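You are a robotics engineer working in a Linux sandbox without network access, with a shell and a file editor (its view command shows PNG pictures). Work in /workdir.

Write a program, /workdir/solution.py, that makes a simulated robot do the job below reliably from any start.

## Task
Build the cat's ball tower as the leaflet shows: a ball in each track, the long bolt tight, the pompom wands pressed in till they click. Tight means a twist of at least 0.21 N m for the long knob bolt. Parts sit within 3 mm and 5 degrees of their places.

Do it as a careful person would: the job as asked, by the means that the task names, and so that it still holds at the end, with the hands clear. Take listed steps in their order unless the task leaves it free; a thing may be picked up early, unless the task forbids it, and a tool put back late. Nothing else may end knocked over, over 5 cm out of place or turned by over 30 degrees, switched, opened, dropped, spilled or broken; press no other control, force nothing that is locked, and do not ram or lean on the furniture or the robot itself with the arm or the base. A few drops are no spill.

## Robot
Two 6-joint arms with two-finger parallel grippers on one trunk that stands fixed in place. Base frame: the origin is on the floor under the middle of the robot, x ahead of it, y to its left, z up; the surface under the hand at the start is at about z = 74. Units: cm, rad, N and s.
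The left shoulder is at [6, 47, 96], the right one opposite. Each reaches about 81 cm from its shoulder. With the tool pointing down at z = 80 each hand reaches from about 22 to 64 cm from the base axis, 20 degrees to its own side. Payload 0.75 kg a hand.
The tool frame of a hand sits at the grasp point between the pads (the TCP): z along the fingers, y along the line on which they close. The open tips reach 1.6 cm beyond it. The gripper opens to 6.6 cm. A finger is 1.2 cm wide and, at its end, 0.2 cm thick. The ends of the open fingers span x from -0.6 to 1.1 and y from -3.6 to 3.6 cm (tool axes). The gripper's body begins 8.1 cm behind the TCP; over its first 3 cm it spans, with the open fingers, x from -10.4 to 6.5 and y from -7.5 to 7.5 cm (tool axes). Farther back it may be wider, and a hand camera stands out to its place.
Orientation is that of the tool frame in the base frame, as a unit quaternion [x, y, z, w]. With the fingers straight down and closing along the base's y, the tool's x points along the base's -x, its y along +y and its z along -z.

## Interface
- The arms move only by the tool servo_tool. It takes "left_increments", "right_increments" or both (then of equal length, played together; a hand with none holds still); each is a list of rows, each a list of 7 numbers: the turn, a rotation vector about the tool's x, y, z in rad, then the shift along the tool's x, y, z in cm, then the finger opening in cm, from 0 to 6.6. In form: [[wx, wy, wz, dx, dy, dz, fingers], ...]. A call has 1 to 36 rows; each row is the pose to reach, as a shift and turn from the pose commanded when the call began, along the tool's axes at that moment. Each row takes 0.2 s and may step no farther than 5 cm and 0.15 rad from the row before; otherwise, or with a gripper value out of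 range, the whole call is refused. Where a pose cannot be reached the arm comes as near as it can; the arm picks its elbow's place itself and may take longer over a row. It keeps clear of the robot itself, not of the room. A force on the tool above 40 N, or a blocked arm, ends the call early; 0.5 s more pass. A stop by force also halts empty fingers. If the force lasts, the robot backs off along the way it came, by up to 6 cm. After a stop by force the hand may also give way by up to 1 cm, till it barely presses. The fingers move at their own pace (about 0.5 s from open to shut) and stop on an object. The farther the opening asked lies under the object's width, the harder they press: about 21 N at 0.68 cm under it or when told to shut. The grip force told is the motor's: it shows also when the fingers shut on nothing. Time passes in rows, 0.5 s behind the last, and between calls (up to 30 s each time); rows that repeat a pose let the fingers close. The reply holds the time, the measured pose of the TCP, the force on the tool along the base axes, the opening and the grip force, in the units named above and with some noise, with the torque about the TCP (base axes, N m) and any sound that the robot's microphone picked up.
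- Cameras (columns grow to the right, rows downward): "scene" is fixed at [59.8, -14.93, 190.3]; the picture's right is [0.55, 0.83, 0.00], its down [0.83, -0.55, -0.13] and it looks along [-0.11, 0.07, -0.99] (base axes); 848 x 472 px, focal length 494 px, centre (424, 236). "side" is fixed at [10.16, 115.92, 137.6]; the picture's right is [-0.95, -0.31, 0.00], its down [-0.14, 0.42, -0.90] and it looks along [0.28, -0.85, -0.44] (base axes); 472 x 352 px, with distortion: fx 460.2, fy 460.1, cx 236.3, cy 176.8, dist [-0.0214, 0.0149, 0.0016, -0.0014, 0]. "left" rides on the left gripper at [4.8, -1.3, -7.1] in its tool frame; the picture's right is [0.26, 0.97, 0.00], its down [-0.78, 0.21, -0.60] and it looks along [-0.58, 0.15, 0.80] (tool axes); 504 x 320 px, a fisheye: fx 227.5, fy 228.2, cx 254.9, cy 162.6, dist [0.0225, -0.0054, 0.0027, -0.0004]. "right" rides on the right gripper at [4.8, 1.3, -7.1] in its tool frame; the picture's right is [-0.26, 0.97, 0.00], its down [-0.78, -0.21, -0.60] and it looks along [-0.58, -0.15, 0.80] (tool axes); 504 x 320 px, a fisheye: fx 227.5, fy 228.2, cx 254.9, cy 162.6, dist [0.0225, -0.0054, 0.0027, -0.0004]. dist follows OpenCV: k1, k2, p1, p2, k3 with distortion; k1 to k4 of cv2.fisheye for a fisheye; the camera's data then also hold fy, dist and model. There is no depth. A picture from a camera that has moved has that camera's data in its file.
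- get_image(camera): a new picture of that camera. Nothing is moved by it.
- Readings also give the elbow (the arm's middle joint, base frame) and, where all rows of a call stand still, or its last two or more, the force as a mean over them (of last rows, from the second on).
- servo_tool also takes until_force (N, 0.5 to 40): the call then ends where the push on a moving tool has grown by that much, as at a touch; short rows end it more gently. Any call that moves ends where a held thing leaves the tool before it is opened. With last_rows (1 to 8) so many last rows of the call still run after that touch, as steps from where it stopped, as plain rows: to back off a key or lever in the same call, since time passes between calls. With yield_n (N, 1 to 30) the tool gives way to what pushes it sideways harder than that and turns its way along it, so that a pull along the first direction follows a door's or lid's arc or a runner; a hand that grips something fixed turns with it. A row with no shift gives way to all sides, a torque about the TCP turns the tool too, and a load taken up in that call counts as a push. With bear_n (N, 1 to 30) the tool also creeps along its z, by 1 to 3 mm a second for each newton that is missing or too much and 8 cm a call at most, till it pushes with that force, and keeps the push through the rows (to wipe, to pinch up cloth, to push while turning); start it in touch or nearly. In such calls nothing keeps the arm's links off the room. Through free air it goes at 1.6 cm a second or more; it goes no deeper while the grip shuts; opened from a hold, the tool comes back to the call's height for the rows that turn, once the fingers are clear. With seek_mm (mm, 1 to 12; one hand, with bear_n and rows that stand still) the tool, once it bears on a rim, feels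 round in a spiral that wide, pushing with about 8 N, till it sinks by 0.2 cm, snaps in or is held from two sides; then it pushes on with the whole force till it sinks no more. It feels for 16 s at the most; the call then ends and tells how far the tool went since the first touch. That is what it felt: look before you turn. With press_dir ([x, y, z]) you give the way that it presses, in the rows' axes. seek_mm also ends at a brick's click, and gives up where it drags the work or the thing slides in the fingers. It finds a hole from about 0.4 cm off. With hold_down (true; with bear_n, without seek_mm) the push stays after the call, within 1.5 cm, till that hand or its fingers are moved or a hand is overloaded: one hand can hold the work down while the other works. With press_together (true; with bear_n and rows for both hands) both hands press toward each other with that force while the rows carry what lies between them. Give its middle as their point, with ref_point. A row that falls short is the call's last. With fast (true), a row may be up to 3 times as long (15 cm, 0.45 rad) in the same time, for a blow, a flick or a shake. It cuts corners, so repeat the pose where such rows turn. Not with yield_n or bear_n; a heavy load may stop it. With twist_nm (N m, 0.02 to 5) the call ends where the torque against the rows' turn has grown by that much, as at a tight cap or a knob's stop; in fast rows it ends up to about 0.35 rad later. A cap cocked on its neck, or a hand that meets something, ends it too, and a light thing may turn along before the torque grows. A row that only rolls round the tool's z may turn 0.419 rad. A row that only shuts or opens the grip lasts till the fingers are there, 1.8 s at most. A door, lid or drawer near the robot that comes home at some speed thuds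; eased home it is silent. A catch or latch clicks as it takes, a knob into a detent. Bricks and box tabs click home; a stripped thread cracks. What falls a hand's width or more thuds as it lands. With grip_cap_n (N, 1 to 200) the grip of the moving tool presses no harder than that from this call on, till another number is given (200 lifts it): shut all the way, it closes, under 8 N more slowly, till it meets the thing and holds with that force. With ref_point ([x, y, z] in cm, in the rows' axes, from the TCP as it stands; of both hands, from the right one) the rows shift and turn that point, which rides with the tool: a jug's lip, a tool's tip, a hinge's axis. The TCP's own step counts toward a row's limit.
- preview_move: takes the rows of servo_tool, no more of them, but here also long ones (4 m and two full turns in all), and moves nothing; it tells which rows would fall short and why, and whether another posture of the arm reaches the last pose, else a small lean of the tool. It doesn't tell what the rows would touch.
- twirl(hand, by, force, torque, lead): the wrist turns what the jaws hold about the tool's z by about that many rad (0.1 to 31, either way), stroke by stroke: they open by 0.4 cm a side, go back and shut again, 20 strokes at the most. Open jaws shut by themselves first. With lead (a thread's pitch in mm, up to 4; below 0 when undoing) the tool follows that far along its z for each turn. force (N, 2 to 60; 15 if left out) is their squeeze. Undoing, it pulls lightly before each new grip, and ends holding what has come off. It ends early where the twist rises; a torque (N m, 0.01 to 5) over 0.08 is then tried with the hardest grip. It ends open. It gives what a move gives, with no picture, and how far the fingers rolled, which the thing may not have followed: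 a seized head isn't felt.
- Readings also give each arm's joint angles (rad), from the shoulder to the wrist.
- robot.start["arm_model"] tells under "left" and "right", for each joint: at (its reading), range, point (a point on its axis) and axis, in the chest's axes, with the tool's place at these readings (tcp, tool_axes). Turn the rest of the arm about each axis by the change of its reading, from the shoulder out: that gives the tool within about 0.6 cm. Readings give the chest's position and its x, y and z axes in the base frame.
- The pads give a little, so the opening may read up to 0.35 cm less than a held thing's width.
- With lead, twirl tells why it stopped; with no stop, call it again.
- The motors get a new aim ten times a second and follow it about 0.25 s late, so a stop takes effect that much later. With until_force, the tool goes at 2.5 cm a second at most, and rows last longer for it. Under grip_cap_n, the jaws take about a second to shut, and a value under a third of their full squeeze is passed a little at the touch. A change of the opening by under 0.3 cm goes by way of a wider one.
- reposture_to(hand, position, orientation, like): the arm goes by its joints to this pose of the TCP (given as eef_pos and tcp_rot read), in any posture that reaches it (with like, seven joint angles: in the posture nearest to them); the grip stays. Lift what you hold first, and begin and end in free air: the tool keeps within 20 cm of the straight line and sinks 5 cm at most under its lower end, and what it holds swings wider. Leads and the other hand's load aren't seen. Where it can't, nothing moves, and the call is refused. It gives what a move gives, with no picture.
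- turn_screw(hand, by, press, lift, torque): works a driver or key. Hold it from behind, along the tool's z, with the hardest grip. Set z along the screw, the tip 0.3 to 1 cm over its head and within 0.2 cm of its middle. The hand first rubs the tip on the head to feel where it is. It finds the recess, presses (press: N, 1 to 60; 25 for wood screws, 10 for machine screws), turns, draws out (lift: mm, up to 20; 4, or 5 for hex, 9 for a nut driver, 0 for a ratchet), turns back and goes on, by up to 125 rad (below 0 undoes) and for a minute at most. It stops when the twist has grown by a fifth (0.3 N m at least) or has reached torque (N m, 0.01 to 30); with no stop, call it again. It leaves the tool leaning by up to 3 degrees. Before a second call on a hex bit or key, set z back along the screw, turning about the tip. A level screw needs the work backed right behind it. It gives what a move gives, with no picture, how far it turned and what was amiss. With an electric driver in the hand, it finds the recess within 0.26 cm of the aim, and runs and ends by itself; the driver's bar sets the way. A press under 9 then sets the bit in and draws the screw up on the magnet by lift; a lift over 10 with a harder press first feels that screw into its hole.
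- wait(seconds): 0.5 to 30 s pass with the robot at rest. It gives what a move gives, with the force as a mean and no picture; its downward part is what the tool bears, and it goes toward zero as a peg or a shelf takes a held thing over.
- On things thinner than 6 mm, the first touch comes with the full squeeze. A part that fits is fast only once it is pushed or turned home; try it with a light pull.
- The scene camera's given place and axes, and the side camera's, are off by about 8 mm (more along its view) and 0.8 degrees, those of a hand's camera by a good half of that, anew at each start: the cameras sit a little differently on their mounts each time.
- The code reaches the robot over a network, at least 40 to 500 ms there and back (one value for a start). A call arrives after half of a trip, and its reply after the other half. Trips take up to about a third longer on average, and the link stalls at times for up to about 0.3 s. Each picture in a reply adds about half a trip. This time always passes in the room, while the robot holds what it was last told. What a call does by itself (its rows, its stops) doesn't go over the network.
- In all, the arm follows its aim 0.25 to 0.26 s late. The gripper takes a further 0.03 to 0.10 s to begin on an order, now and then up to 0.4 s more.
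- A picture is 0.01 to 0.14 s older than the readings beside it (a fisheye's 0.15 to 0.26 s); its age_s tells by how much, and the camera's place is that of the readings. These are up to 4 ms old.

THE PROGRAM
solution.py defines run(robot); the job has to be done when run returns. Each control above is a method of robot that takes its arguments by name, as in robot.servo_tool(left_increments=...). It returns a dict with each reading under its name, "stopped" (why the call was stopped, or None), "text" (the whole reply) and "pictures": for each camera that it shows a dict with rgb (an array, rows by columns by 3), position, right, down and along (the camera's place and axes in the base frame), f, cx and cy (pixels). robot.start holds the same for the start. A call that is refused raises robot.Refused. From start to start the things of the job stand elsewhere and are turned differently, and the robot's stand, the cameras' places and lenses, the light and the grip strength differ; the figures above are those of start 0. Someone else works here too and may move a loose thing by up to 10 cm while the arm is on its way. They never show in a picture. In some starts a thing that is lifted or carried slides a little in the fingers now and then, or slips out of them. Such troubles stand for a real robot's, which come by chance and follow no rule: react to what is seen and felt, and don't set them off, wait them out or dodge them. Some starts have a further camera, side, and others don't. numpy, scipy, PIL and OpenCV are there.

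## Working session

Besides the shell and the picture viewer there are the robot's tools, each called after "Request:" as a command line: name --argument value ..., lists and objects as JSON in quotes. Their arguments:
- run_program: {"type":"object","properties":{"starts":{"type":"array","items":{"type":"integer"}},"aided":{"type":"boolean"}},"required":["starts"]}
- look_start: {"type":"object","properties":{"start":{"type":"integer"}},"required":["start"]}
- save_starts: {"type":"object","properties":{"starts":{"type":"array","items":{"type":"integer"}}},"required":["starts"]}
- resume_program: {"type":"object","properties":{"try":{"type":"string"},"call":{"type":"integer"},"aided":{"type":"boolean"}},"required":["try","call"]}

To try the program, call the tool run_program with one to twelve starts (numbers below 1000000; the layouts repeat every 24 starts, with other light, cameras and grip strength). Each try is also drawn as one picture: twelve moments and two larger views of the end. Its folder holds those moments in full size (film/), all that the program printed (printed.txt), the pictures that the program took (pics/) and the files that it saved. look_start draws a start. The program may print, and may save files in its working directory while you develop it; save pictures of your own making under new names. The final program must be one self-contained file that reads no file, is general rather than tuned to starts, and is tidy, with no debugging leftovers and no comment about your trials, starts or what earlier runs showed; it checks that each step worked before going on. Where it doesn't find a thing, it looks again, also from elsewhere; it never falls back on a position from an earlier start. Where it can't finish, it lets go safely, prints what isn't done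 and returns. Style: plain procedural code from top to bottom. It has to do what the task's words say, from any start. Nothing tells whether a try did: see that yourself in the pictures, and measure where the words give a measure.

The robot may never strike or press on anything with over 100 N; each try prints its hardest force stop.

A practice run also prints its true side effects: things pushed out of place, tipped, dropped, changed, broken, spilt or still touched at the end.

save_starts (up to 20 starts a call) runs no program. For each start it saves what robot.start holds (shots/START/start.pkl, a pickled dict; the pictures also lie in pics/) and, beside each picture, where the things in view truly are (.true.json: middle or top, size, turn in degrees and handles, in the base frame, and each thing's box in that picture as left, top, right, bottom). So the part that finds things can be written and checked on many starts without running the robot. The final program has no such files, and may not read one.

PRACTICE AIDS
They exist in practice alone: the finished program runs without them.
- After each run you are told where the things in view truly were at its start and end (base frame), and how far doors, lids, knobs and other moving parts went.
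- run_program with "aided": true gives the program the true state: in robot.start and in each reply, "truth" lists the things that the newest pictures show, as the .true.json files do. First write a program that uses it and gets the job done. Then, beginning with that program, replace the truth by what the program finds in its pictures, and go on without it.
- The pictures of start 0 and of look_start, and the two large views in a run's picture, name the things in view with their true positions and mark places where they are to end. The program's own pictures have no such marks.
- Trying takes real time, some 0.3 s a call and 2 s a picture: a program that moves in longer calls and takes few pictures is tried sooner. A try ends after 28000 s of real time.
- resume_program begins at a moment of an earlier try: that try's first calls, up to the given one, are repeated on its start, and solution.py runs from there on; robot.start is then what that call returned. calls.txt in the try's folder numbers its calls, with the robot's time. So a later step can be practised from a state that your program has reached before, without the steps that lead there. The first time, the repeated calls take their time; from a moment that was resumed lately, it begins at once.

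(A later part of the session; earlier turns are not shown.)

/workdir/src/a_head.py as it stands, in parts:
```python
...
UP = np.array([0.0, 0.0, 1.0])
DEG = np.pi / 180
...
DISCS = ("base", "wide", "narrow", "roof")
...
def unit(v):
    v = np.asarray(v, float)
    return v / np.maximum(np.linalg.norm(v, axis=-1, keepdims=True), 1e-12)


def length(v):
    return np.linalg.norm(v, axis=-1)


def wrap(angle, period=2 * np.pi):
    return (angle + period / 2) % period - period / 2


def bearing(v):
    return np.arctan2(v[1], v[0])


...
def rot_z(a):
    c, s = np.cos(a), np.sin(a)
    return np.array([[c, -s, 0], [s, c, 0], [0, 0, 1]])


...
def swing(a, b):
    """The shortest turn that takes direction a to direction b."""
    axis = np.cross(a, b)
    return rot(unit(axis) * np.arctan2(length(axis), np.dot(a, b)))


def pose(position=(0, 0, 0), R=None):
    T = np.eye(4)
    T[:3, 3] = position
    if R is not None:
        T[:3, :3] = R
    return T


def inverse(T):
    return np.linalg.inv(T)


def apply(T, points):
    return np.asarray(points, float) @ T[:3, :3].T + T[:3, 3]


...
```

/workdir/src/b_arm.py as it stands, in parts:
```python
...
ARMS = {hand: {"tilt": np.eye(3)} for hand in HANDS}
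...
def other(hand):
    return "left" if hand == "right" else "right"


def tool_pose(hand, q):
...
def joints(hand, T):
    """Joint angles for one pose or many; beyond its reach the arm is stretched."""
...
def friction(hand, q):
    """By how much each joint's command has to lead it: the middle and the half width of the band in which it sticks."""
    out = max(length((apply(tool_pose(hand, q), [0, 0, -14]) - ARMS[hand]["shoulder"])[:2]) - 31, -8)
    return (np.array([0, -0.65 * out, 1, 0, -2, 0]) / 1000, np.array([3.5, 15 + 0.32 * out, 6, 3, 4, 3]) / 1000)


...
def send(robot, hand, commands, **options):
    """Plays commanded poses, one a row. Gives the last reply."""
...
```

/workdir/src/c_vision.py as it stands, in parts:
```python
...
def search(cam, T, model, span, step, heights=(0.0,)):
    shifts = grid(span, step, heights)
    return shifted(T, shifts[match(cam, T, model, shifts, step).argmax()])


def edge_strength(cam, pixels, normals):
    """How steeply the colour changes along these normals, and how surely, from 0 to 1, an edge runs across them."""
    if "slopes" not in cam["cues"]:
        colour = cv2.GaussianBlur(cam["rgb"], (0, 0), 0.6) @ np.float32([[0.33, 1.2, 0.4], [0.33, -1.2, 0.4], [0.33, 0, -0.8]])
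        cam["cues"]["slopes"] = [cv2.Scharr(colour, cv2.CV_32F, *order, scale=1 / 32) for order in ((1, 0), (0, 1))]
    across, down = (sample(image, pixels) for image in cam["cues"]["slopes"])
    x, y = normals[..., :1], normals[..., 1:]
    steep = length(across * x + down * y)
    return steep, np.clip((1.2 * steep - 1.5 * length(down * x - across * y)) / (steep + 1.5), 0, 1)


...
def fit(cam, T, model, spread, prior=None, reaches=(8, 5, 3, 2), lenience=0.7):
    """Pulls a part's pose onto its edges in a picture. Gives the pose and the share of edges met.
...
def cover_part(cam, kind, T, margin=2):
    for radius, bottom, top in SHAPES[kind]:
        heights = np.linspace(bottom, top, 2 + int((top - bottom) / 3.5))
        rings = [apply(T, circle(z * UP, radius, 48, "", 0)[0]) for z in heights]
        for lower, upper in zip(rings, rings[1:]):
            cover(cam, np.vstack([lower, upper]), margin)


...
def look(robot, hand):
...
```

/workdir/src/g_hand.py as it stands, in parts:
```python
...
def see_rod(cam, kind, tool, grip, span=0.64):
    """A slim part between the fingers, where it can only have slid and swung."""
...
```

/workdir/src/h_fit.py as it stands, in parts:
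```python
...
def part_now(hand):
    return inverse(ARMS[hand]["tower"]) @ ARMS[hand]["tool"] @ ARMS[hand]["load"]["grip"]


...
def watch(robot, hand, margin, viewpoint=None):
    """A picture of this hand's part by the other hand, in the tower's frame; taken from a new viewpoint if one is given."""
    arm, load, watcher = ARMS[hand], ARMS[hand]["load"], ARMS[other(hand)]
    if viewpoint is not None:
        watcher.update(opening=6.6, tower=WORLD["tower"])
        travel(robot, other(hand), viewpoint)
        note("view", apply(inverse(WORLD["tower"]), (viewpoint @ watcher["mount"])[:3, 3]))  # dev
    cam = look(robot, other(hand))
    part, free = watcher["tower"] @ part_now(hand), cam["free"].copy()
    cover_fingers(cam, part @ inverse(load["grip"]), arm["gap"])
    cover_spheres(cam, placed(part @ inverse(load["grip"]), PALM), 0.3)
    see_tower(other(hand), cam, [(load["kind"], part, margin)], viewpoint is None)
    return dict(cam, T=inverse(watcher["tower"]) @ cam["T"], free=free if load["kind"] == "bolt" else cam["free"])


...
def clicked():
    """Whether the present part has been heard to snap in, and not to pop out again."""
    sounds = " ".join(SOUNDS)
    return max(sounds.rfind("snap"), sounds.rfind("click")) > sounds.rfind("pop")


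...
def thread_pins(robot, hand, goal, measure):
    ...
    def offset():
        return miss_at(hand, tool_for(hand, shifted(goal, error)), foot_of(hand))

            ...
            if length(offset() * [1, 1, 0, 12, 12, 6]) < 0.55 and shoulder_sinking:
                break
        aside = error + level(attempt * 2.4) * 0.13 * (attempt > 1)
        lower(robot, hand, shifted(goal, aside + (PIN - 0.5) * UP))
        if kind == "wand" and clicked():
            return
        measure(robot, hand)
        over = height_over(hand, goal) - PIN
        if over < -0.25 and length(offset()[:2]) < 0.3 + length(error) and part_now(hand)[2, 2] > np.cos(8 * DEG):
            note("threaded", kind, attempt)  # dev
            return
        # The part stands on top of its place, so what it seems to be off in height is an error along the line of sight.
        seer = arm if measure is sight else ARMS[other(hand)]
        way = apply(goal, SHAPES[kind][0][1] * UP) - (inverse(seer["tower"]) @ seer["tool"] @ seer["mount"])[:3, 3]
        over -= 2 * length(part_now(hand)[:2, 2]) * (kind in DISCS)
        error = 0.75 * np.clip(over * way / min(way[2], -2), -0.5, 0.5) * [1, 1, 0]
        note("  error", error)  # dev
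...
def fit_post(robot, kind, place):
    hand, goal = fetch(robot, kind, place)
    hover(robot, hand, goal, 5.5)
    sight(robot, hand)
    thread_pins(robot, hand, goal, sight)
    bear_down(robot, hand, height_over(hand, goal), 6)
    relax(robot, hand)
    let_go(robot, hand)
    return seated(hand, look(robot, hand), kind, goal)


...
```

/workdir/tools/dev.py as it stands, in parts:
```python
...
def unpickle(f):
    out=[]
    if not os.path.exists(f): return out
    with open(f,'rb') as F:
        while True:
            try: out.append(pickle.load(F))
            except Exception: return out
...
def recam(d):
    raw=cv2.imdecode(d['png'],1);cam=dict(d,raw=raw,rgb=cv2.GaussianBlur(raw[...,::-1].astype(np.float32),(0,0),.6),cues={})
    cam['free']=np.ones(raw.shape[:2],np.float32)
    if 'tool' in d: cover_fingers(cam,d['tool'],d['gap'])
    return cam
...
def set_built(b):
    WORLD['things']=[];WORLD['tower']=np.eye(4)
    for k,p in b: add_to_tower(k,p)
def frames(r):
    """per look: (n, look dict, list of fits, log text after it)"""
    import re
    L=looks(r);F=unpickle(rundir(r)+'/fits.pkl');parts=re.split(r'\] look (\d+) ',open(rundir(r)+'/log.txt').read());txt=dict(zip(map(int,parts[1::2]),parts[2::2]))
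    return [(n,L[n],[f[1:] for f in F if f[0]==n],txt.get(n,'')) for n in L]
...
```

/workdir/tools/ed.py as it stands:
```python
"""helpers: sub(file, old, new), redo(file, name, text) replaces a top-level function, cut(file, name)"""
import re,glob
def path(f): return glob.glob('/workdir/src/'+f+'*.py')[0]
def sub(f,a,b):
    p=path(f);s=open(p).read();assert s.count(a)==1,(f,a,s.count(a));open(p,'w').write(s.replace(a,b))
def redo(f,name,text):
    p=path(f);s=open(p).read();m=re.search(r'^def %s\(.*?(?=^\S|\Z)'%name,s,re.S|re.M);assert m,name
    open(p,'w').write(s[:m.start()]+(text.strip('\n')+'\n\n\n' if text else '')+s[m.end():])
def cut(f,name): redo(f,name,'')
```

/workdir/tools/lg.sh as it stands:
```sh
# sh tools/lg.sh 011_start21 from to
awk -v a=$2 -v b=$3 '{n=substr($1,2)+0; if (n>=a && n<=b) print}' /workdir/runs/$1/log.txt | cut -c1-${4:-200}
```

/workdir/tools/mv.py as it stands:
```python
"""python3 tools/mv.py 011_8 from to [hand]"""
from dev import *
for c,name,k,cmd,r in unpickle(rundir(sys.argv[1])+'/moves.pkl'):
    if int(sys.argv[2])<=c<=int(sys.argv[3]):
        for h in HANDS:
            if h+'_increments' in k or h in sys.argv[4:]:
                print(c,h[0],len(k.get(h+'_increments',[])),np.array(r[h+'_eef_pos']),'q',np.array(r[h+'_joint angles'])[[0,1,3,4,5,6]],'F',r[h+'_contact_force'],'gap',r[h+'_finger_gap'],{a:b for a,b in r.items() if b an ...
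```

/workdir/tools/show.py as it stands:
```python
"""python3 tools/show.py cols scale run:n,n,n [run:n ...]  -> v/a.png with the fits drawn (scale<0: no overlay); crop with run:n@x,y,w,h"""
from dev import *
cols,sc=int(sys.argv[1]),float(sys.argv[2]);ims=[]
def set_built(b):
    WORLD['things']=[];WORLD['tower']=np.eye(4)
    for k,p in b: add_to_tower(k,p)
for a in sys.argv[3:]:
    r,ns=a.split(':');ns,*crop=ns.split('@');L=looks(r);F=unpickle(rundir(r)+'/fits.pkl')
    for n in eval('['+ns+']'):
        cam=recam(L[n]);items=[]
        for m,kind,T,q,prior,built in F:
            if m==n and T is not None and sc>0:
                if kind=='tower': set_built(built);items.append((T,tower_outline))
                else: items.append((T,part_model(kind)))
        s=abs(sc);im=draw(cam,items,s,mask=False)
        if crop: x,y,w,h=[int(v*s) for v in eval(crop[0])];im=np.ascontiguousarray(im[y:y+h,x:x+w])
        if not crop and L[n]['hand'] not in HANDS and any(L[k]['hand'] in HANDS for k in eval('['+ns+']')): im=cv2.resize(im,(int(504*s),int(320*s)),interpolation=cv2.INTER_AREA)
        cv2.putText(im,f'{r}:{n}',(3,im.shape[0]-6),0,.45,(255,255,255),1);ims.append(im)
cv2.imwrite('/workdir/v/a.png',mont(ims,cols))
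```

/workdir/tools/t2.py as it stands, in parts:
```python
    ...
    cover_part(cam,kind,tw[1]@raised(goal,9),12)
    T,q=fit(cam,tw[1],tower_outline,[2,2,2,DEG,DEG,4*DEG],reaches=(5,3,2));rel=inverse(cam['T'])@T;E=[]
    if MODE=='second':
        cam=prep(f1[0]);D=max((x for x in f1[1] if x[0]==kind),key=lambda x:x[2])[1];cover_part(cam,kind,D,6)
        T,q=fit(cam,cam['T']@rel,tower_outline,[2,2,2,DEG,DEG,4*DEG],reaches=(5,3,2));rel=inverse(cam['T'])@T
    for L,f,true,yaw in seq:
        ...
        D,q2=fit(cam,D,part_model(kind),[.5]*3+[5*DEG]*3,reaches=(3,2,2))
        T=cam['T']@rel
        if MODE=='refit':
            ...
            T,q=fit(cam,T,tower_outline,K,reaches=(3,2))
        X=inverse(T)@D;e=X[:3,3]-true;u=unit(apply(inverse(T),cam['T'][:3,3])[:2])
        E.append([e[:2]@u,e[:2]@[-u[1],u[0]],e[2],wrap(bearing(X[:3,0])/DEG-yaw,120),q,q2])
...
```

```bash
cd /workdir && python3 - <<'E'
s=open('tools/t2.py').read()
s=s.replace("rel=inverse(cam['T'])@T;E=[]","W=pose(L0['tool'][:3,3],swing(tw[1][:3,2],UP))@pose(-L0['tool'][:3,3])@T;E=[]")
s=s.replace("T,q=fit(cam,cam['T']@rel,tower_outline,[2,2,2,DEG,DEG,4*DEG],reaches=(5,3,2));rel=inverse(cam['T'])@T","W,q=fit(cam,W,tower_outline,[2,2,2,DEG,DEG,4*DEG],reaches=(5,3,2))")
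s=s.replace("T=cam['T']@rel","T=W")
s=s.replace("        X=inverse(T)@D;","""        if MODE=='still':
            cover_part(cam,kind,D,6)
            T,q=fit(cam,T,tower_outline,[0.3, 0.3, 0.002, 1e-4, 1e-4, DEG],reaches=(3,2))
        X=inverse(T)@D;""")
open('tools/t2.py','w').write(s)
E
export OMP_NUM_THREADS=1; (for m in a refit second cam; do python3 tools/t2.py 2.2 $m; done) > /tmp/o1 & (for m in "2.2 still" "1 a" "1.8 a" "1.8 cam"; do python3 tools/t2.py $m; done) > /tmp/o2; wait; cat /tmp/o1 /tmp/o2
```

```text
2.2 a wide mean [-0.03 -0.01 -0.02 -0.4   0.8   0.87] sd [0.05 0.04 0.06 0.85] max [0.12 0.08]
2.2 a narrow mean [-0.02 -0.01 -0.02 -0.11  0.85  0.85] sd [0.05 0.07 0.05 1.28] max [0.13 0.16]
2.2 a roof mean [-0.02 -0.02  0.03  0.13  0.78  0.72] sd [0.09 0.13 0.06 2.75] max [0.15 0.26]
2.2 refit wide mean [-0.14  0.02 -0.26 -0.37  0.83  0.87] sd [0.05 0.04 0.06 0.85] max [0.24 0.11]
2.2 refit narrow mean [-0.16  0.01 -0.26 -0.1   0.9   0.85] sd [0.07 0.06 0.07 1.28] max [0.3  0.12]
2.2 refit roof mean [-0.14  0.   -0.13  0.1   0.87  0.72] sd [0.1  0.14 0.12 2.73] max [0.36 0.35]
2.2 second wide mean [-0.11  0.02 -0.15 -0.44  0.86  0.87] sd [0.04 0.03 0.05 0.89] max [0.21 0.07]
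2.2 second narrow mean [-0.1   0.01 -0.14 -0.12  0.91  0.85] sd [0.06 0.06 0.08 1.4 ] max [0.24 0.14]
2.2 second roof mean [-0.06 -0.03 -0.04 -0.08  0.85  0.72] sd [0.1  0.15 0.06 2.71] max [0.2  0.36]
2.2 cam wide mean [-0.02  0.01 -0.04 -0.4   0.83  0.87] sd [0.06 0.04 0.06 0.85] max [0.11 0.09]
2.2 cam narrow mean [-0.03  0.01 -0.02 -0.11  0.9   0.85] sd [0.06 0.06 0.05 1.28] max [0.16 0.13]
2.2 cam roof mean [-0.03 -0.01  0.03  0.13  0.86  0.72] sd [0.08 0.13 0.05 2.75] max [0.15 0.29]
2.2 still wide mean [-0.02  0.01 -0.02 -0.4   0.82  0.87] sd [0.06 0.04 0.06 0.85] max [0.12 0.09]
2.2 still narrow mean [-0.03  0.01 -0.02 -0.12  0.9   0.85] sd [0.06 0.06 0.05 1.28] max [0.16 0.13]
2.2 still roof mean [-0.03 -0.01  0.03  0.12  0.86  0.72] sd [0.08 0.12 0.06 2.74] max [0.15 0.25]
1.0 a wide mean [ 0.09  0.01  0.09 -0.32  0.81  0.87] sd [0.05 0.04 0.06 0.91] max [0.18 0.09]
1.0 a narrow mean [-0.04  0.01 -0.02 -0.28  0.85  0.85] sd [0.06 0.07 0.04 1.46] max [0.18 0.16]
1.0 a roof mean [-0.11 -0.01 -0.05  0.24  0.78  0.73] sd [0.09 0.13 0.06 3.2 ] max [0.25 0.24]
1.8 a wide mean [-0.   -0.    0.01 -0.36  0.82  0.87] sd [0.05 0.04 0.06 0.87] max [0.1  0.08]
1.8 a narrow mean [-0.03 -0.   -0.02 -0.12  0.86  0.85] sd [0.06 0.07 0.05 1.32] max [0.15 0.15]
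1.8 a roof mean [-0.05 -0.02  0.01  0.11  0.79  0.73] sd [0.09 0.13 0.05 2.95] max [0.18 0.25]
1.8 cam wide mean [ 0.02  0.01 -0.02 -0.36  0.84  0.87] sd [0.05 0.04 0.05 0.87] max [0.1  0.09]
1.8 cam narrow mean [-0.03  0.01 -0.03 -0.12  0.9   0.85] sd [0.06 0.06 0.04 1.32] max [0.18 0.12]
1.8 cam roof mean [-0.06 -0.    0.    0.11  0.86  0.73] sd [0.08 0.13 0.05 2.95] max [0.19 0.29]
```

```bash
cd /workdir && sed -n 334,361p src/c_vision.py; cat > tools/t.py <<'E'
from dev import *
import re
V=lambda s:np.array(s.split(),float)
C=[]
for r in sorted(glob.glob('runs/01[56]_*')):
    if not os.path.isdir(r): continue
    F=frames(r);S=unpickle(r+'/states.pkl');M={m[0]:m[4] for m in unpickle(r+'/moves.pkl')};y0=bearing(S[0][4]['tower'][:3,0]);base=None
    for c in sorted(M):
        b=[t for t in M[c].get('truth') or [] if 'base' in t['name']];base=b[0] if b else base;M[c]['base']=base
    for i,(n,L,f,t) in enumerate(F):
        m=re.search(r'part (post|wand) foot \[(.*?)\]',t)
        if m and 'lower' in t and L['call']-1 in M:
            R=M[L['call']-1];b=R['base'];kind=m[1]
            yaw=b['yaw']*DEG;yaw=y0+wrap(yaw-y0,30*DEG);W=pose([*b['centre'][:2],76.8],rot_z(yaw))
            cand=[apply(inverse(W),x['centre']) for x in R['truth'] if kind in x['name']]
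            want=V(m[2])+UP*(2.35 if kind=='post' else 4.8)
            if not cand: continue
            p=min(cand,key=lambda p:length(p-want))
            if length(p-want)<1.2: C.append((r[5:],kind,L,f,p,'threaded' in F[i+1][3] or 'threaded' in t or 'heard' in t))
pickle.dump(C,open('/tmp/post.pkl','wb'));print(len(C),sum(c[1]=='wand' for c in C))
E
python3 tools/t.py
cat > tools/t3.py <<'E'
from dev import *
C=pickle.load(open('/tmp/post.pkl','rb'))
G=float(sys.argv[1])
def prep(L):
    cam=recam(L);rgb=cam['raw'][...,::-1].astype(np.float32)
    lin=cv2.GaussianBlur(140/G*(rgb/140)**G,(0,0),.85)@np.float32([[0.33, 1.2, 0.4], [0.33, -1.2, 0.4], [0.33, 0, -0.8]])
    if G>0: cam['cues']['slopes']=[cv2.Scharr(lin,cv2.CV_32F,*o,scale=1/32) for o in((1,0),(0,1))]
    return cam
res={}
for r,kind,L,f,p,ok in C:
    tw=[x for x in f if x[0]=='tower'][0];set_built(tw[4]);cam=prep(L);P=[x for x in f if x[0]==kind][0]
    D,q2=see_rod(cam,kind,L['tool'],inverse(L['tool'])@P[1],.32);cover_part(cam,kind,D,2)
    T,q=fit(cam,tw[1],tower_outline,[2,2,2,DEG,DEG,4*DEG],tw[3],reaches=(5,3,2));X=inverse(T)@D
    e=apply(X,UP*(0 if kind=='post' else 2.72))-p;u=unit((apply(inverse(T),cam['T'][:3,3])-p)[:2])
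    res.setdefault((kind,int(p[2]//5),ok),[]).append([e[:2]@u,e[:2]@[-u[1],u[0]],e[2],q,q2])
for k,v in sorted(res.items()): v=np.array(v);print(G,k,len(v),'mean',v.mean(0),'sd',v.std(0)[:3],'max',abs(v[:,:2]).max(0))
E
export OMP_NUM_THREADS=1; python3 tools/t3.py 1 > /tmp/o1 & python3 tools/t3.py 2 > /tmp/o2; wait; cat /tmp/o1 /tmp/o2
```

```text
def nominal_mount(hand):
    side = 1 if hand == "right" else -1
    axes = np.array([[-0.2559 * side, 0.9667, 0], [-0.7756, -0.2053 * side, -0.5969], [-0.577, -0.1528 * side, 0.8023]])
    return pose([4.83, 1.29 * side, -7.07], Rotation.from_matrix(axes.T).as_matrix())


def finger_edges(gap):
    corners = [((-2.16, 0.55, -3.76), (-0.25, 0.02, 1.6), (-1, -1, 0), 16),
               ((-0.25, 0.02, 1.6), (0.75, 0.02, 1.6), (0, -1, 1), 6),
               ((0.75, 0.2, 1.6), (1.64, 2.05, -2.76), (1, 1, 0), 12)]
    edges = []
    for side in (-1, 1):
        for start, end, outward, count in corners:
            mirror, way = np.array([1, side, 1]), np.subtract(end, start)
            points = start + way * np.linspace(0, 1, count + 2)[1:-1, None] + [0, gap / 2, 0]
            edges.append((points * mirror, np.tile(unit(way) * mirror, (count, 1)),
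                          np.tile(outward * mirror, (count, 1)), "dark", 0.5))
    return edges


def find_mount(cam, hand, gap):
    """Where the camera really sits on the hand, from where it sees the fingers."""
    cam = dict(cam, T=nominal_mount(hand))
    edges = finger_edges(gap)
    T = search(cam, np.eye(4), lambda eye: edges, 1.5, 0.15, np.arange(-1.5, 1.81, 0.15))
    return inverse(fit(cam, T, lambda eye: edges, [1, 1, 1] + [0.3 * DEG] * 3)[0]) @ cam["T"]


231 5
1.0 ('post', 0, False) 4 mean [-0.22  0.   -0.05  0.83  0.82] sd [0.04 0.02 0.03] max [0.27 0.03]
1.0 ('post', 0, True) 72 mean [-0.07 -0.01  0.01  0.87  0.79] sd [0.1  0.05 0.08] max [0.27 0.12]
1.0 ('post', 1, False) 12 mean [-0.07  0.06  0.05  0.87  0.78] sd [0.1  0.05 0.1 ] max [0.23 0.12]
1.0 ('post', 1, True) 69 mean [-0.04  0.03  0.03  0.88  0.8 ] sd [0.1  0.07 0.07] max [0.26 0.19]
1.0 ('post', 2, False) 3 mean [-0.06 -0.1   0.02  0.91  0.74] sd [0.09 0.02 0.07] max [0.19 0.12]
1.0 ('post', 2, True) 66 mean [-0.05 -0.01  0.04  0.87  0.78] sd [0.12 0.09 0.07] max [0.42 0.2 ]
1.0 ('wand', 4, True) 5 mean [-0.11  0.14  0.05  0.93  0.74] sd [0.2  0.16 0.04] max [0.49 0.4 ]
2.0 ('post', 0, False) 4 mean [-0.29 -0.   -0.09  0.81  0.78] sd [0.04 0.01 0.03] max [0.36 0.02]
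2.0 ('post', 0, True) 72 mean [-0.13 -0.01 -0.02  0.87  0.75] sd [0.1  0.06 0.08] max [0.36 0.13]
2.0 ('post', 1, False) 12 mean [-0.13  0.06  0.03  0.88  0.77] sd [0.1  0.06 0.1 ] max [0.25 0.14]
2.0 ('post', 1, True) 69 mean [-0.1   0.02  0.01  0.89  0.77] sd [0.1  0.07 0.08] max [0.31 0.23]
2.0 ('post', 2, False) 3 mean [-0.14 -0.12 -0.01  0.92  0.73] sd [0.06 0.02 0.09] max [0.23 0.13]
2.0 ('post', 2, True) 66 mean [-0.1  -0.01  0.03  0.88  0.75] sd [0.11 0.09 0.07] max [0.35 0.2 ]
2.0 ('wand', 4, True) 5 mean [-0.11  0.15  0.05  0.9   0.74] sd [0.2  0.14 0.03] max [0.49 0.4 ]
```

```bash
cd /workdir && python3 - <<'E'
import sys;sys.path.insert(0,'tools')
from ed import *
sub('c','''        colour = cv2.GaussianBlur(cam["rgb"], (0, 0), 0.6) @ np.float32(''','''        gamma = cam.get("gamma", 1.0)
        light = 140 / gamma * (cam["rgb"] / 140) ** gamma
        colour = cv2.GaussianBlur(light, (0, 0), 0.6) @ np.float32(''')
sub('h','''    cam = look(robot, other(hand))
    part, free =''','''    # Blur makes a bright disc look larger, and so nearer, unless its edges are sought in linear light.
    cam = dict(look(robot, other(hand)), gamma=2.2 if load["kind"] in DISCS else 1.0)
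    part, free =''')
sub('h','''        if over < -0.25 and length(offset()[:2]) < 0.3 + length(error) and part_now(hand)[2, 2] > np.cos(8 * DEG):''',
'''        leeway, slant = (0.7, 5 * DEG) if kind in DISCS else (0.3, 8 * DEG)
        if over < -0.25 and length(offset()[:2]) < leeway + length(error) and part_now(hand)[2, 2] > np.cos(slant):''')
E
python3 - <<'E'
s=open('/workdir/tools/t2.py').read()
i=s.index("def prep");j=s.index("res={")
open('/workdir/tools/t2.py','w').write(s[:i]+"def prep(L): return dict(recam(L),gamma=G)\n"+s[j:])
E
python3 tools/t2.py 2.2 still;  grep -a -c "threaded wand [1-9]" runs/01[56]_*/log.txt | grep -v ":0"; sh tools/lg.sh 016_start92 800 945 200 | grep -E "part wand|pushed|lower|TROUBLE|!!|error|placing|threaded|grip|pick|STATE" | cut -c1-170 | head -64
```

```text
2.2 still wide mean [-0.05  0.01 -0.03 -0.43  0.83  0.87] sd [0.06 0.04 0.06 0.81] max [0.16 0.08]
2.2 still narrow mean [-0.03  0.   -0.01 -0.11  0.9   0.85] sd [0.06 0.06 0.05 1.25] max [0.16 0.13]
2.2 still roof mean [-0.01 -0.02  0.04  0.09  0.86  0.72] sd [0.08 0.13 0.06 2.75] max [0.13 0.25]
runs/015_start53/log.txt:2
runs/016_start79/log.txt:3
runs/016_start89/log.txt:1
runs/016_start91/log.txt:1
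runs/016_start92/log.txt:1
[807 1423s] lower 2.2/13.1 1.7/14.6 0.7/13.8 1.0/12.2 1.7/10.5 0.8/10.2 0.9/8.8 0.6/8.6 0.5/7.0 0.5/6.1 0.6/4.0 0.6/2.7 0.6/2.0 0.1/1.2 0.4/-1.4
[808 1423s]   grip [-0.02  0.03  0.48] [-0.51  0.01 -0.86]
[808 1423s]    part wand foot [ 2.41 -4.37 14.55] axis [-0.   -0.69] yaw -10.78 F [-12.8 -10.1  -2.8]
[808 1423s] threaded wand 0
[809 1426s]   !! servo_tool {'heard': 'snap'}
[809 1426s]    pushed wand foot [ 2.47 -4.38 14.32] axis [-0.28 -0.78] yaw -10.67 F [ 9.   7.8 12.8]
[813 1431s] STATE 17
[815 1436s] pick wand right [ 50.89 -54.68  76.46] 17.46 lean 46.0 z 0.55 
[828 1458s]   grip [0.02 0.02 0.6 ] [-0.72 -0.   -0.7 ]
[828 1458s] placing 11.6
[831 1468s]   grip [ 0.01 -0.    0.59] [-0.72 -0.01 -0.69]
[831 1468s]    part wand foot [ 4.14  0.96 19.95] axis [-0.43  0.43] yaw -1.6 F [-11.5 -14.1  -2.1]
[833 1472s]   grip [0.01 0.01 0.6 ] [-0.72 -0.01 -0.7 ]
[833 1472s]    part wand foot [ 2.66  4.21 16.1 ] axis [-1.08 -0.37] yaw 0.2 F [-3.8 -6.   0.9]
[844 1484s] lower 2.0/13.5 0.1/13.6 0.9/12.0 1.1/11.7 0.7/10.4 1.2/9.1 0.9/8.6 1.2/5.5 0.3/2.6 0.5/2.3 0.3/2.5 0.3/0.1
[845 1484s]   grip [-0.   -0.    0.61] [-0.71 -0.01 -0.7 ]
[845 1484s]    part wand foot [ 2.53  4.27 14.73] axis [-0.5   0.02] yaw -0.19 F [4.9 6.4 3.9]
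[845 1484s] threaded wand 0
[846 1487s]    pushed wand foot [ 2.58  4.24 14.45] axis [-0.86  0.46] yaw -0.14 F [0.8 0.8 7.1]
[847 1489s]    pushed wand foot [ 2.59  4.22 14.44] axis [-1.47  0.95] yaw 0.12 F [-1.4 -2.2 10.2]
[848 1492s]    pushed wand foot [ 2.62  4.23 14.34] axis [-2.14  1.56] yaw 0.7 F [10.2 17.6 19.2]
[849 1496s]   !! servo_tool {'heard': 'snap'}
[849 1496s]    pushed wand foot [ 2.58  4.21 14.37] axis [-2.63  1.94] yaw 1.25 F [ 0.1 -1.5 15.3]
[850 1497s]   !! servo_tool {'heard': 'pop'}
[850 1497s] TROUBLE the wand does not click in 
[853 1504s] placing 10.07
[855 1509s]   grip [ 0.02 -0.    0.61] [-0.73 -0.02 -0.69]
[855 1509s]    part wand foot [ 3.7   2.83 19.75] axis [ 0.87 -0.71] yaw 0.03 F [-10.6 -14.2  -2.7]
[857 1512s]   grip [ 0.01 -0.01  0.62] [-0.72 -0.02 -0.69]
[857 1512s]    part wand foot [ 2.54  4.41 15.44] axis [-0.23  0.46] yaw -0.17 F [-11.4 -15.8  -1.9]
[866 1523s] lower 0.9/6.9 1.1/6.9 0.2/6.2 0.5/4.7 0.9/4.0 0.9/4.0 1.2/3.1 0.3/1.7 0.3/0.6 0.3/-1.5
[867 1523s]   grip [0.07 0.3  0.65] [-0.67 -0.01 -0.74]
[867 1523s]    part wand foot [ 2.88  4.45 14.62] axis [-4.43  0.02] yaw 0.51 F [-11.2 -16.3  -1.6]
[867 1523s]   error [ 0.38  0.17 -0.  ]
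[869 1526s]   grip [0.02 0.03 0.63] [-0.72 -0.02 -0.69]
[869 1526s]    part wand foot [ 2.55  4.38 16.76] axis [-0.2  1. ] yaw -0.79 F [-5.2 -7.6 -3. ]
[872 1530s]   grip [0.02 0.03 0.62] [-0.72 -0.02 -0.69]
[872 1530s]    part wand foot [ 2.95  4.44 15.86] axis [-0.28 -0.46] yaw 0.02 F [-0.5  0.2  3.8]
[888 1547s] lower 0.9/11.1 0.9/7.5 0.4/4.6 0.1/4.6 0.5/4.5 1.2/4.3 0.4/4.5 0.1/4.5 2.1/3.1 0.7/3.4 0.3/3.6 0.4/4.1 0.6/4.2 1.6/3.8 0.9/3.5 0.5/3.6 0.4/2.8
[889 1547s]   grip [-0.02 -0.17  0.55] [-0.79 -0.02 -0.61]
[889 1547s]    part wand foot [ 2.54  4.23 15.14] axis [6.51 2.28] yaw -0.76 F [-10.5 -14.3   2.9]
[889 1547s]   error [ 0.12  0.03 -0.  ]
[891 1550s]   grip [0.01 0.01 0.62] [-0.74 -0.02 -0.67]
[891 1550s]    part wand foot [ 2.66  4.37 15.81] axis [3.27 1.76] yaw 0.33 F [ -8.7 -12.   -4.8]
[894 1555s]   grip [0.01 0.02 0.63] [-0.74 -0.02 -0.67]
[894 1555s]    part wand foot [ 2.7   4.34 15.88] axis [-0.54 -0.36] yaw -0.11 F [1.2 2.  4.2]
[904 1566s] lower 1.3/11.3 0.6/8.8 0.7/3.9 0.6/3.7 0.8/3.5 0.6/4.1 0.7/2.9 0.8/1.5 1.0/1.0 0.7/0.5 0.4/-0.8
[905 1566s]   grip [0.1  0.45 0.61] [-0.69 -0.01 -0.72]
[905 1566s]    part wand foot [ 3.13  4.45 14.77] axis [-4.02 -0.56] yaw 0.43 F [-1.5 -0.6  3.1]
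[905 1566s]   error [ 0.38  0.14 -0.  ]
[907 1569s]   grip [0.02 0.03 0.63] [-0.74 -0.01 -0.67]
[907 1569s]    part wand foot [ 2.67  4.18 16.77] axis [-0.87  1.49] yaw -0.38 F [-0.4  1.1 -4.3]
[910 1573s]   grip [ 0.01 -0.    0.62] [-0.74 -0.02 -0.67]
[910 1573s]    part wand foot [ 2.83  4.36 15.64] axis [ 0.28 -0.15] yaw 0.39 F [2.6 3.4 3.7]
[923 1587s] lower 2.5/8.9 0.6/7.7 0.9/4.5 0.8/4.5 1.1/4.6 0.3/4.6 0.3/4.6 0.3/4.6 0.3/4.5 0.3/4.5 0.5/4.5 0.3/4.6 1.2/4.4 1.2/4.5
[924 1587s]   grip [0.01 0.01 0.64] [-0.74 -0.01 -0.67]
[924 1587s]    part wand foot [ 3.06  4.66 15.2 ] axis [-1.04  0.17] yaw 0.09 F [-3.  -4.8  6. ]
[924 1587s]   error [ 0.05  0.01 -0.  ]
[926 1590s]   grip [ 0.01 -0.02  0.63] [-0.75 -0.01 -0.66]
[926 1590s]    part wand foot [ 2.97  4.63 17.27] axis [-0.54  0.04] yaw 0.09 F [ 2.2  2.3 -5. ]
[929 1594s]   grip [ 0.   -0.01  0.63] [-0.74 -0.02 -0.67]
[929 1594s]    part wand foot [ 2.56  4.22 15.55] axis [ 0.   -0.33] yaw 0.57 F [-2.1 -1.4  2.4]
[938 1605s] lower 1.7/8.0 2.3/6.1 0.4/4.6 1.0/4.2 0.6/3.8 0.8/3.1 1.0/2.2 0.7/1.5 0.6/1.1 0.2/-0.6
[939 1605s]   grip [0.08 0.3  0.58] [-0.71 -0.02 -0.7 ]
```

```bash
cd /workdir && grep -a -E "^\[(857|867|889|905|939|845) .*(look|fit wand)" runs/016_start92/log.txt | cut -c1-150; python3 tools/mv.py 016_92 846 851; python3 tools/show.py 3 2 016_92:$(grep -a -E "^\[(857|867|889|905|939|845) .*look" runs/016_start92/log.txt | awk '{print $4}' | paste -sd,)@170,0,180,200
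```

```text
[845 1484s] look 222 right
[845 1484s]   fit wand q 0.51 [54.55  3.75 93.86] axis [-0.01  0.    1.  ] [-0.02  0.   -0.01  0.66 -0.21  0.01]
[857 1512s] look 225 right
[857 1512s]   fit wand q 0.62 [54.57  3.87 94.55] axis [-0.  0.  1.] [-0.01  0.   -0.01  1.19  0.39  0.  ]
[867 1523s] look 226 right
[867 1523s]   fit wand q 0.48 [54.92  3.89 93.7 ] axis [-0.08  0.01  1.  ] [ 0.34  0.11 -0.    1.85 -4.1   0.18]
[889 1547s] look 229 right
[889 1547s]   fit wand q 0.56 [54.64  3.77 94.27] axis [0.12 0.05 0.99] [-0.25 -0.09  0.09 -1.21  5.93 -0.2 ]
[905 1566s] look 232 right
[905 1566s]   fit wand q 0.52 [55.1   3.93 93.84] axis [-0.07 -0.01  1.  ] [ 0.46  0.15  0.05  1.97 -3.3   0.15]
[939 1605s] look 238 right
[939 1605s]   fit wand q 0.49 [54.81  3.89 93.86] axis [-0.04 -0.02  1.  ] [ 0.33  0.1   0.06  1.77 -2.25  0.03]
846 r 6 [53.99  3.56 95.13] q [ 0.93  0.89  0.74 -0.56  0.87  0.81] F [0.8, 0.8, 7.1] gap 1.42 {}
847 r 6 [53.96  3.56 95.11] q [ 0.93  0.89  0.74 -0.58  0.87  0.81] F [-1.4, -2.2, 10.2] gap 1.42 {}
848 r 6 [53.95  3.61 95.01] q [ 0.94  0.89  0.75 -0.6   0.86  0.81] F [10.2, 17.6, 19.2] gap 1.42 {}
849 r 6 [53.88  3.61 95.03] q [ 0.94  0.88  0.76 -0.61  0.85  0.81] F [0.1, -1.5, 15.3] gap 1.42 {'heard': 'snap'}
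850 r 3 [53.92  3.66 95.39] q [ 0.94  0.88  0.75 -0.6   0.85  0.8 ] F [5.4, 9.7, 3.0] gap 1.42 {'heard': 'pop'}
851 r 7 [53.94  3.52 99.45] q [ 0.94  0.88  0.62 -0.55  0.97  0.71] F [-10.8, -16.5, -2.9] gap 1.42 {}
```

View /workdir/v/a.png

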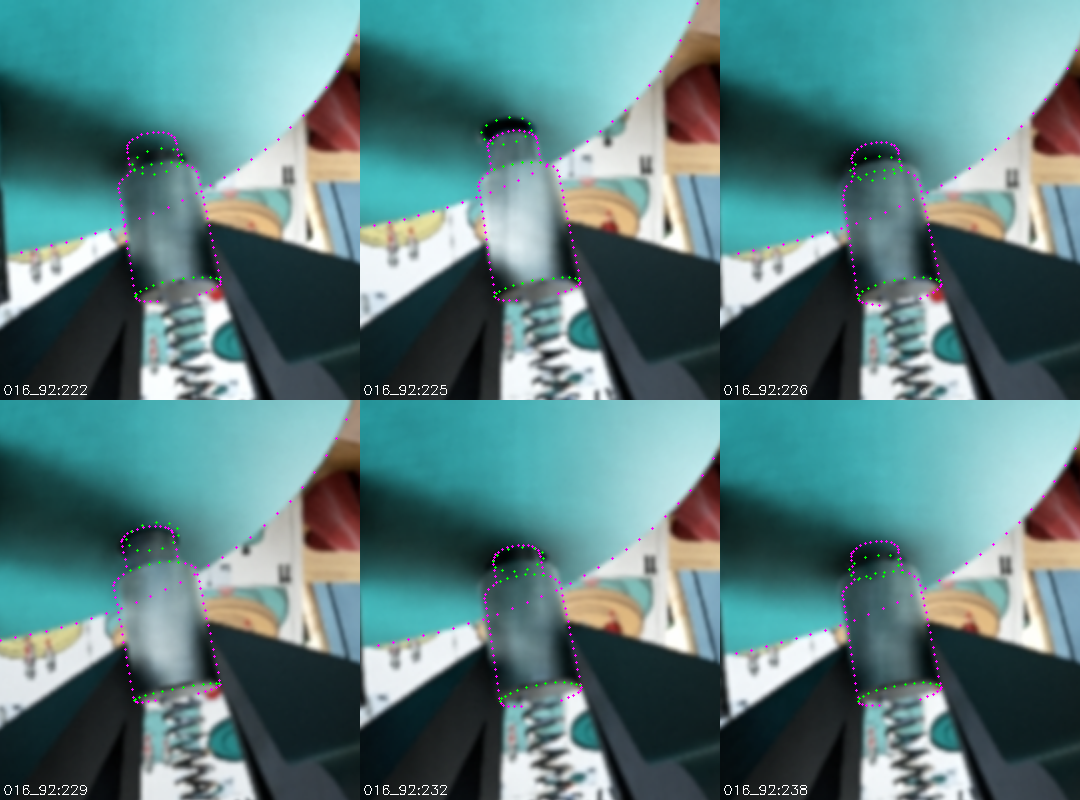

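```bash
cd /workdir && for f in runs/01[56]_*/log.txt; do grep -a -B2 "   error" $f | grep -a -E -B1 "part (post|wand|bolt)" | grep -v "^--" | paste - - | sed -e "s|^|${f:5:11} |" -e 's/yaw.*//' -e 's/\t\[[0-9]* [0-9]*s\]//' -e 's/  */ /g' ; done | cut -c1-150
```

```text
015_start51 [313 521s] tilt right [2.68 2.27 0.02] part post foot [-0.99 -1.79 4.66] axis [-1.52 -5.21] 
015_start51 [334 541s] tilt right [2.64 2.46 0.02] part post foot [-0.96 -1.69 5.09] axis [ 0.23 -0.6 ] 
015_start52 [47 88s] tilt right [ 4.93 2.8 -0.03] part post foot [ 2.53 0.33 -0.42] axis [-1.85 -5.78] 
015_start52 [68 108s] tilt right [ 4.94 2.86 -0.03] part post foot [ 2.65 0.3 -0.02] axis [-0.44 -0.26] 
015_start52 [658 1049s] grip [ 0.36 0. -14.1 ] [-0.84 -0. -0.55] part bolt foot [-0.1 0.07 16.56] axis [0.02 0.66] 
015_start52 [684 1073s] grip [ 0.27 -0. -14.54] [-0.83 0. -0.55] part bolt foot [ 0.03 -0.01 16.52] axis [ 0.43 -0.59] 
015_start52 [697 1085s] grip [ 0.14 0. -14.33] [-0.83 -0. -0.56] part bolt foot [ 0.03 -0.11 16.55] axis [-0.23 1.56] 
015_start52 [710 1096s] grip [ 0.2 0.01 -14.05] [-0.84 -0. -0.55] part bolt foot [ 0.15 -0.03 16.52] axis [-0.26 0.31] 
015_start52 [735 1119s] grip [ 0.22 0. -14.55] [-0.84 -0. -0.55] part bolt foot [-0.03 -0.07 16.53] axis [0.45 0.01] 
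015_start52 [748 1131s] grip [ 0.16 0. -14.05] [-0.83 0. -0.56] part bolt foot [ 0.12 -0.08 16.5 ] axis [-0.09 -0.7 ] 
015_start52 [774 1155s] grip [ 0.37 -0. -14.53] [-0.84 0. -0.55] part bolt foot [-0.02 0.09 16.54] axis [0.09 1.74] 
015_start52 [792 1171s] grip [ 0.35 0. -14.65] [-0.84 -0. -0.55] part bolt foot [-0.05 0.06 16.66] axis [1.47 0.67] 
015_start53 [74 123s] tilt right [ 0.34 -2.07 0.01] part post foot [-1.17 -2.07 -0.14] axis [-7.04 0.82] 
015_start53 [815 1309s] tilt right [ 1.1 -3.09 -0.03] part wand foot [ 2.52 -4.23 15.09] axis [-0. 0.24] 
015_start53 [910 1434s] tilt right [ 0.57 -1.91 -0.03] part wand foot [-4.88 0.01 15.13] axis [-1.16 -1.12] 
015_start53 [931 1452s] tilt right [ 0.75 -1.88 -0.04] part wand foot [-4.88 -0.04 15.14] axis [-0.02 0.53] 
015_start53 [950 1469s] tilt right [ 0.67 -2.02 -0.03] part wand foot [-4.92 -0.04 15.16] axis [ 0.35 -0.4 ] 
015_start53 [971 1487s] tilt right [ 1.14 -2.44 -0.04] part wand foot [-4.93 0.01 15.1 ] axis [-0.05 -0.36] 
015_start56 [261 448s] tilt left [-3.49 2.18 0.01] part post foot [-1.45 2.25 4.52] axis [ 2.6 -4.33] 
015_start56 [281 468s] tilt left [-3.55 2.4 0.01] part post foot [-0.8 1.69 5.07] axis [0.05 0.09] 
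015_start56 [480 800s] tilt right [ 2.66 0.56 -0.03] part post foot [2.51 0.03 9.82] axis [-2.93 -2.97] 
015_start57 [358 604s] tilt right [2.99 1.32 0.01] part post foot [2.62 0.28 4.62] axis [-5.85 -5.72] 
015_start57 [438 722s] tilt right [3.3 0.93 0.02] part post foot [-1.08 -1.79 4.62] axis [-3.5 -5.34] 
015_start57 [459 745s] tilt right [2.97 1.07 0.01] part post foot [-0.96 -1.75 5.04] axis [-0.3 -0.11] 
015_start57 [820 1378s] grip [ -0.32 -0. -15.21] [-0.91 0. -0.41] part bolt foot [-0. -0.01 16.66] axis [ 0.26 -0.43] 
015_start66 [621 1233s] grip [ 0.08 0. -14.61] [-0.81 0. -0.59] part bolt foot [-0.04 0.11 16.62] axis [ 0.99 -0.59] 
015_start69 [46 87s] tilt right [ 1.66 2.61 -0.01] part post foot [ 2.54 0.11 -0.25] axis [-4.85 -6.34] 
015_start69 [405 714s] tilt right [1.93 3.28 0.01] part post foot [-1.03 -1.79 4.62] axis [-1.07 -5.51] 
015_start69 [428 738s] tilt right [1.89 3.25 0.01] part post foot [-1.01 -1.73 5.02] axis [ 0.43 -0.78] 
015_start69 [445 757s] tilt right [2.17 3.17 0.02] part post foot [-1.06 -1.77 4.67] axis [-3.7 -7.95] 
015_start69 [468 781s] tilt right [1.84 3.17 0.01] part post foot [-0.96 -1.7 5.04] axis [0.38 0.9 ] 
016_start78 [618 986s] tilt right [-1.89 0.37 -0.05] part post foot [-1.41 2.05 9.54] axis [ 9.01 -0.7 ] 
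016_start78 [638 1007s] tilt right [-1.71 0.07 -0.06] part post foot [-0.88 2. 10.13] axis [-0.29 -0.89] 
016_start79 [839 1404s] tilt right [ 3.16 -0.24 -0.06] part wand foot [ 2.41 4.3 15.3 ] axis [-1.07 -1.89] 
016_start79 [867 1434s] tilt right [ 2.88 -0.67 -0.05] part wand foot [ 2.66 4.51 15.25] axis [-0.94 -0.78] 
016_start79 [897 1467s] tilt right [ 3.3 -0.39 -0.06] part wand foot [ 2.81 4.33 15.28] axis [1.67 3.7 ] 
016_start79 [916 1486s] tilt right [ 2.83 -0.49 -0.05] part wand foot [ 2.66 4.43 15.29] axis [0.65 0.26] 
016_start79 [941 1511s] tilt right [ 3.34 -0.33 -0.06] part wand foot [ 2.3 4.29 15.3 ] axis [ 0.05 -0.3 ] 
016_start79 [973 1544s] tilt right [ 3.32 -0.3 -0.06] part wand foot [ 2.71 4.07 15.3 ] axis [1.19 0.11] 
016_start79 [1028 1617s] tilt right [ 2.38 0.39 -0.08] part wand foot [ 2.24 -4.49 14.85] axis [3.22 1.45] 
016_start79 [1047 1636s] tilt right [ 2.08 0.58 -0.08] part wand foot [ 2.87 -4.15 15.33] axis [-0.29 0.78] 
016_start79 [1099 1704s] tilt right [ 2.73 1.09 -0.09] part wand foot [-5.29 -0.32 14.95] axis [1.33 4.23] 
016_start79 [1121 1726s] tilt right [ 2.9 0.96 -0.09] part wand foot [-4.74 0.26 15.24] axis [0.65 0.13] 
016_start87 [387 555s] tilt right [ 0.41 0.07 -0.06] part post foot [-1.16 -2. 5.32] axis [0.3 0.1] 
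016_start89 [922 1443s] tilt right [0.71 2.47 0.08] part wand foot [-4.66 0.51 14.66] axis [-6.81 -8.94] 
016_start89 [945 1464s] tilt right [0.88 2.46 0.08] part wand foot [-4.66 0.46 15.36] axis [-0.27 0.65] 
016_start91 [814 1400s] tilt right [ 0.04 -0.81 0. ] part wand foot [-4.72 0.31 14.64] axis [-6.12 -7.49] 
016_start91 [837 1423s] tilt right [-0.05 -0.77 0. ] part wand foot [-4.66 0.37 15.27] axis [0.29 0.85] 
016_start92 [867 1523s] tilt right [-1.18 0.72 -0.01] part wand foot [ 2.88 4.45 14.62] axis [-4.43 0.02] 
016_start92 [889 1547s] tilt right [-1.02 0.54 -0.01] part wand foot [ 2.54 4.23 15.14] axis [6.51 2.28] 
016_start92 [905 1566s] tilt right [-1.16 0.89 -0.01] part wand foot [ 3.13 4.45 14.77] axis [-4.02 -0.56] 
016_start92 [924 1587s] tilt right [-1.56 0.56 -0.02] part wand foot [ 3.06 4.66 15.2 ] axis [-1.04 0.17] 
```

```bash
cd /workdir && python3 - <<'E'
import sys;sys.path.insert(0,'tools')
from ed import *
sub('h','''        leeway, slant = (0.7, 5 * DEG) if kind in DISCS else (0.3, 8 * DEG)
        if over < -0.25 and length(offset()[:2]) < leeway + length(error) and part_now(hand)[2, 2] > np.cos(slant):''',
'''        upright = part_now(hand)[2, 2] > np.cos((5 if kind in DISCS else 14) * DEG)
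        if over < -0.22 and length(offset()[:2]) < 0.8 and upright:''')
redo('b','relax','''
def relax(robot, hand, kept=0.0):
    """Eases the push off the tool where it stands, but for this share of it."""
    arm = ARMS[hand]
    q = joints(hand, arm["tool"])
    limp = q + friction(hand, q)[0] + arm["drift"]
    push = joints(hand, arm["command"]) - limp
    send(robot, hand, [tool_pose(hand, limp + share * push) for share in np.linspace(1, kept, 5)[1:]])
''')
sub('h','''    relax(robot, hand)
    if not clicked():''','''    relax(robot, hand, 0.3)
    if not clicked():''')
E
L() { grep -a -E "^\[($2) .*look" runs/$1/log.txt | awk '{print $4}' | paste -sd,; }; sh tools/lg.sh 016_start79 815 995 200 | grep -E "lower|grip|pick" | cut -c1-200 | head -14;  python3 tools/show.py 3 2 016_79:$(L 016_start79 "839|867|941")@170,0,180,160 015_53:$(L 015_start53 "815|910|931")@170,0,180,160
```

```text
[815 1368s]   grip [-0.08  0.05  0.32] [-0.75  0.   -0.66]
[818 1382s]   grip [-0.09  0.04  0.28] [-0.76  0.   -0.65]
[820 1386s]   grip [ 0.3  -0.11  0.29] [-0.71  0.   -0.7 ]
[823 1390s]   grip [ 0.3  -0.11  0.29] [-0.71  0.   -0.7 ]
[838 1404s] lower 3.8/9.6 2.7/6.0 1.2/6.5 0.3/5.2 0.3/5.1 0.5/5.1 0.7/5.1 0.4/5.2 0.3/5.2 0.3/5.1 0.3/5.1 0.3/5.2 0.3/5.2 0.2/5.2 0.3/5.1 0.2/5.0
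[839 1404s]   grip [ 0.3  -0.11  0.29] [-0.71  0.   -0.7 ]
[841 1407s]   grip [-0.16  0.06  0.29] [-0.77 -0.01 -0.64]
[845 1411s]   grip [ 0.53 -0.19  0.33] [-0.73  0.   -0.68]
[848 1416s]   grip [-0.39  0.14  0.31] [-0.8   0.   -0.61]
[851 1420s]   grip [-0.72  0.26  0.38] [-0.83  0.01 -0.56]
[866 1434s] lower 5.9/10.8 0.5/10.3 0.9/7.8 1.4/6.1 0.5/4.8 0.8/4.9 0.9/5.1 0.9/4.9 0.8/4.9 0.8/4.9 0.6/4.8 0.5/4.7 0.3/4.7 0.4/4.7 0.4/4.8 0.2/4.8
[867 1434s]   grip [-0.47  0.17  0.33] [-0.8   0.01 -0.6 ]
[869 1437s]   grip [-0.1   0.04  0.28] [-0.76  0.01 -0.65]
[872 1440s]   grip [ 0.7  -0.25  0.34] [-0.66 -0.   -0.75]
```

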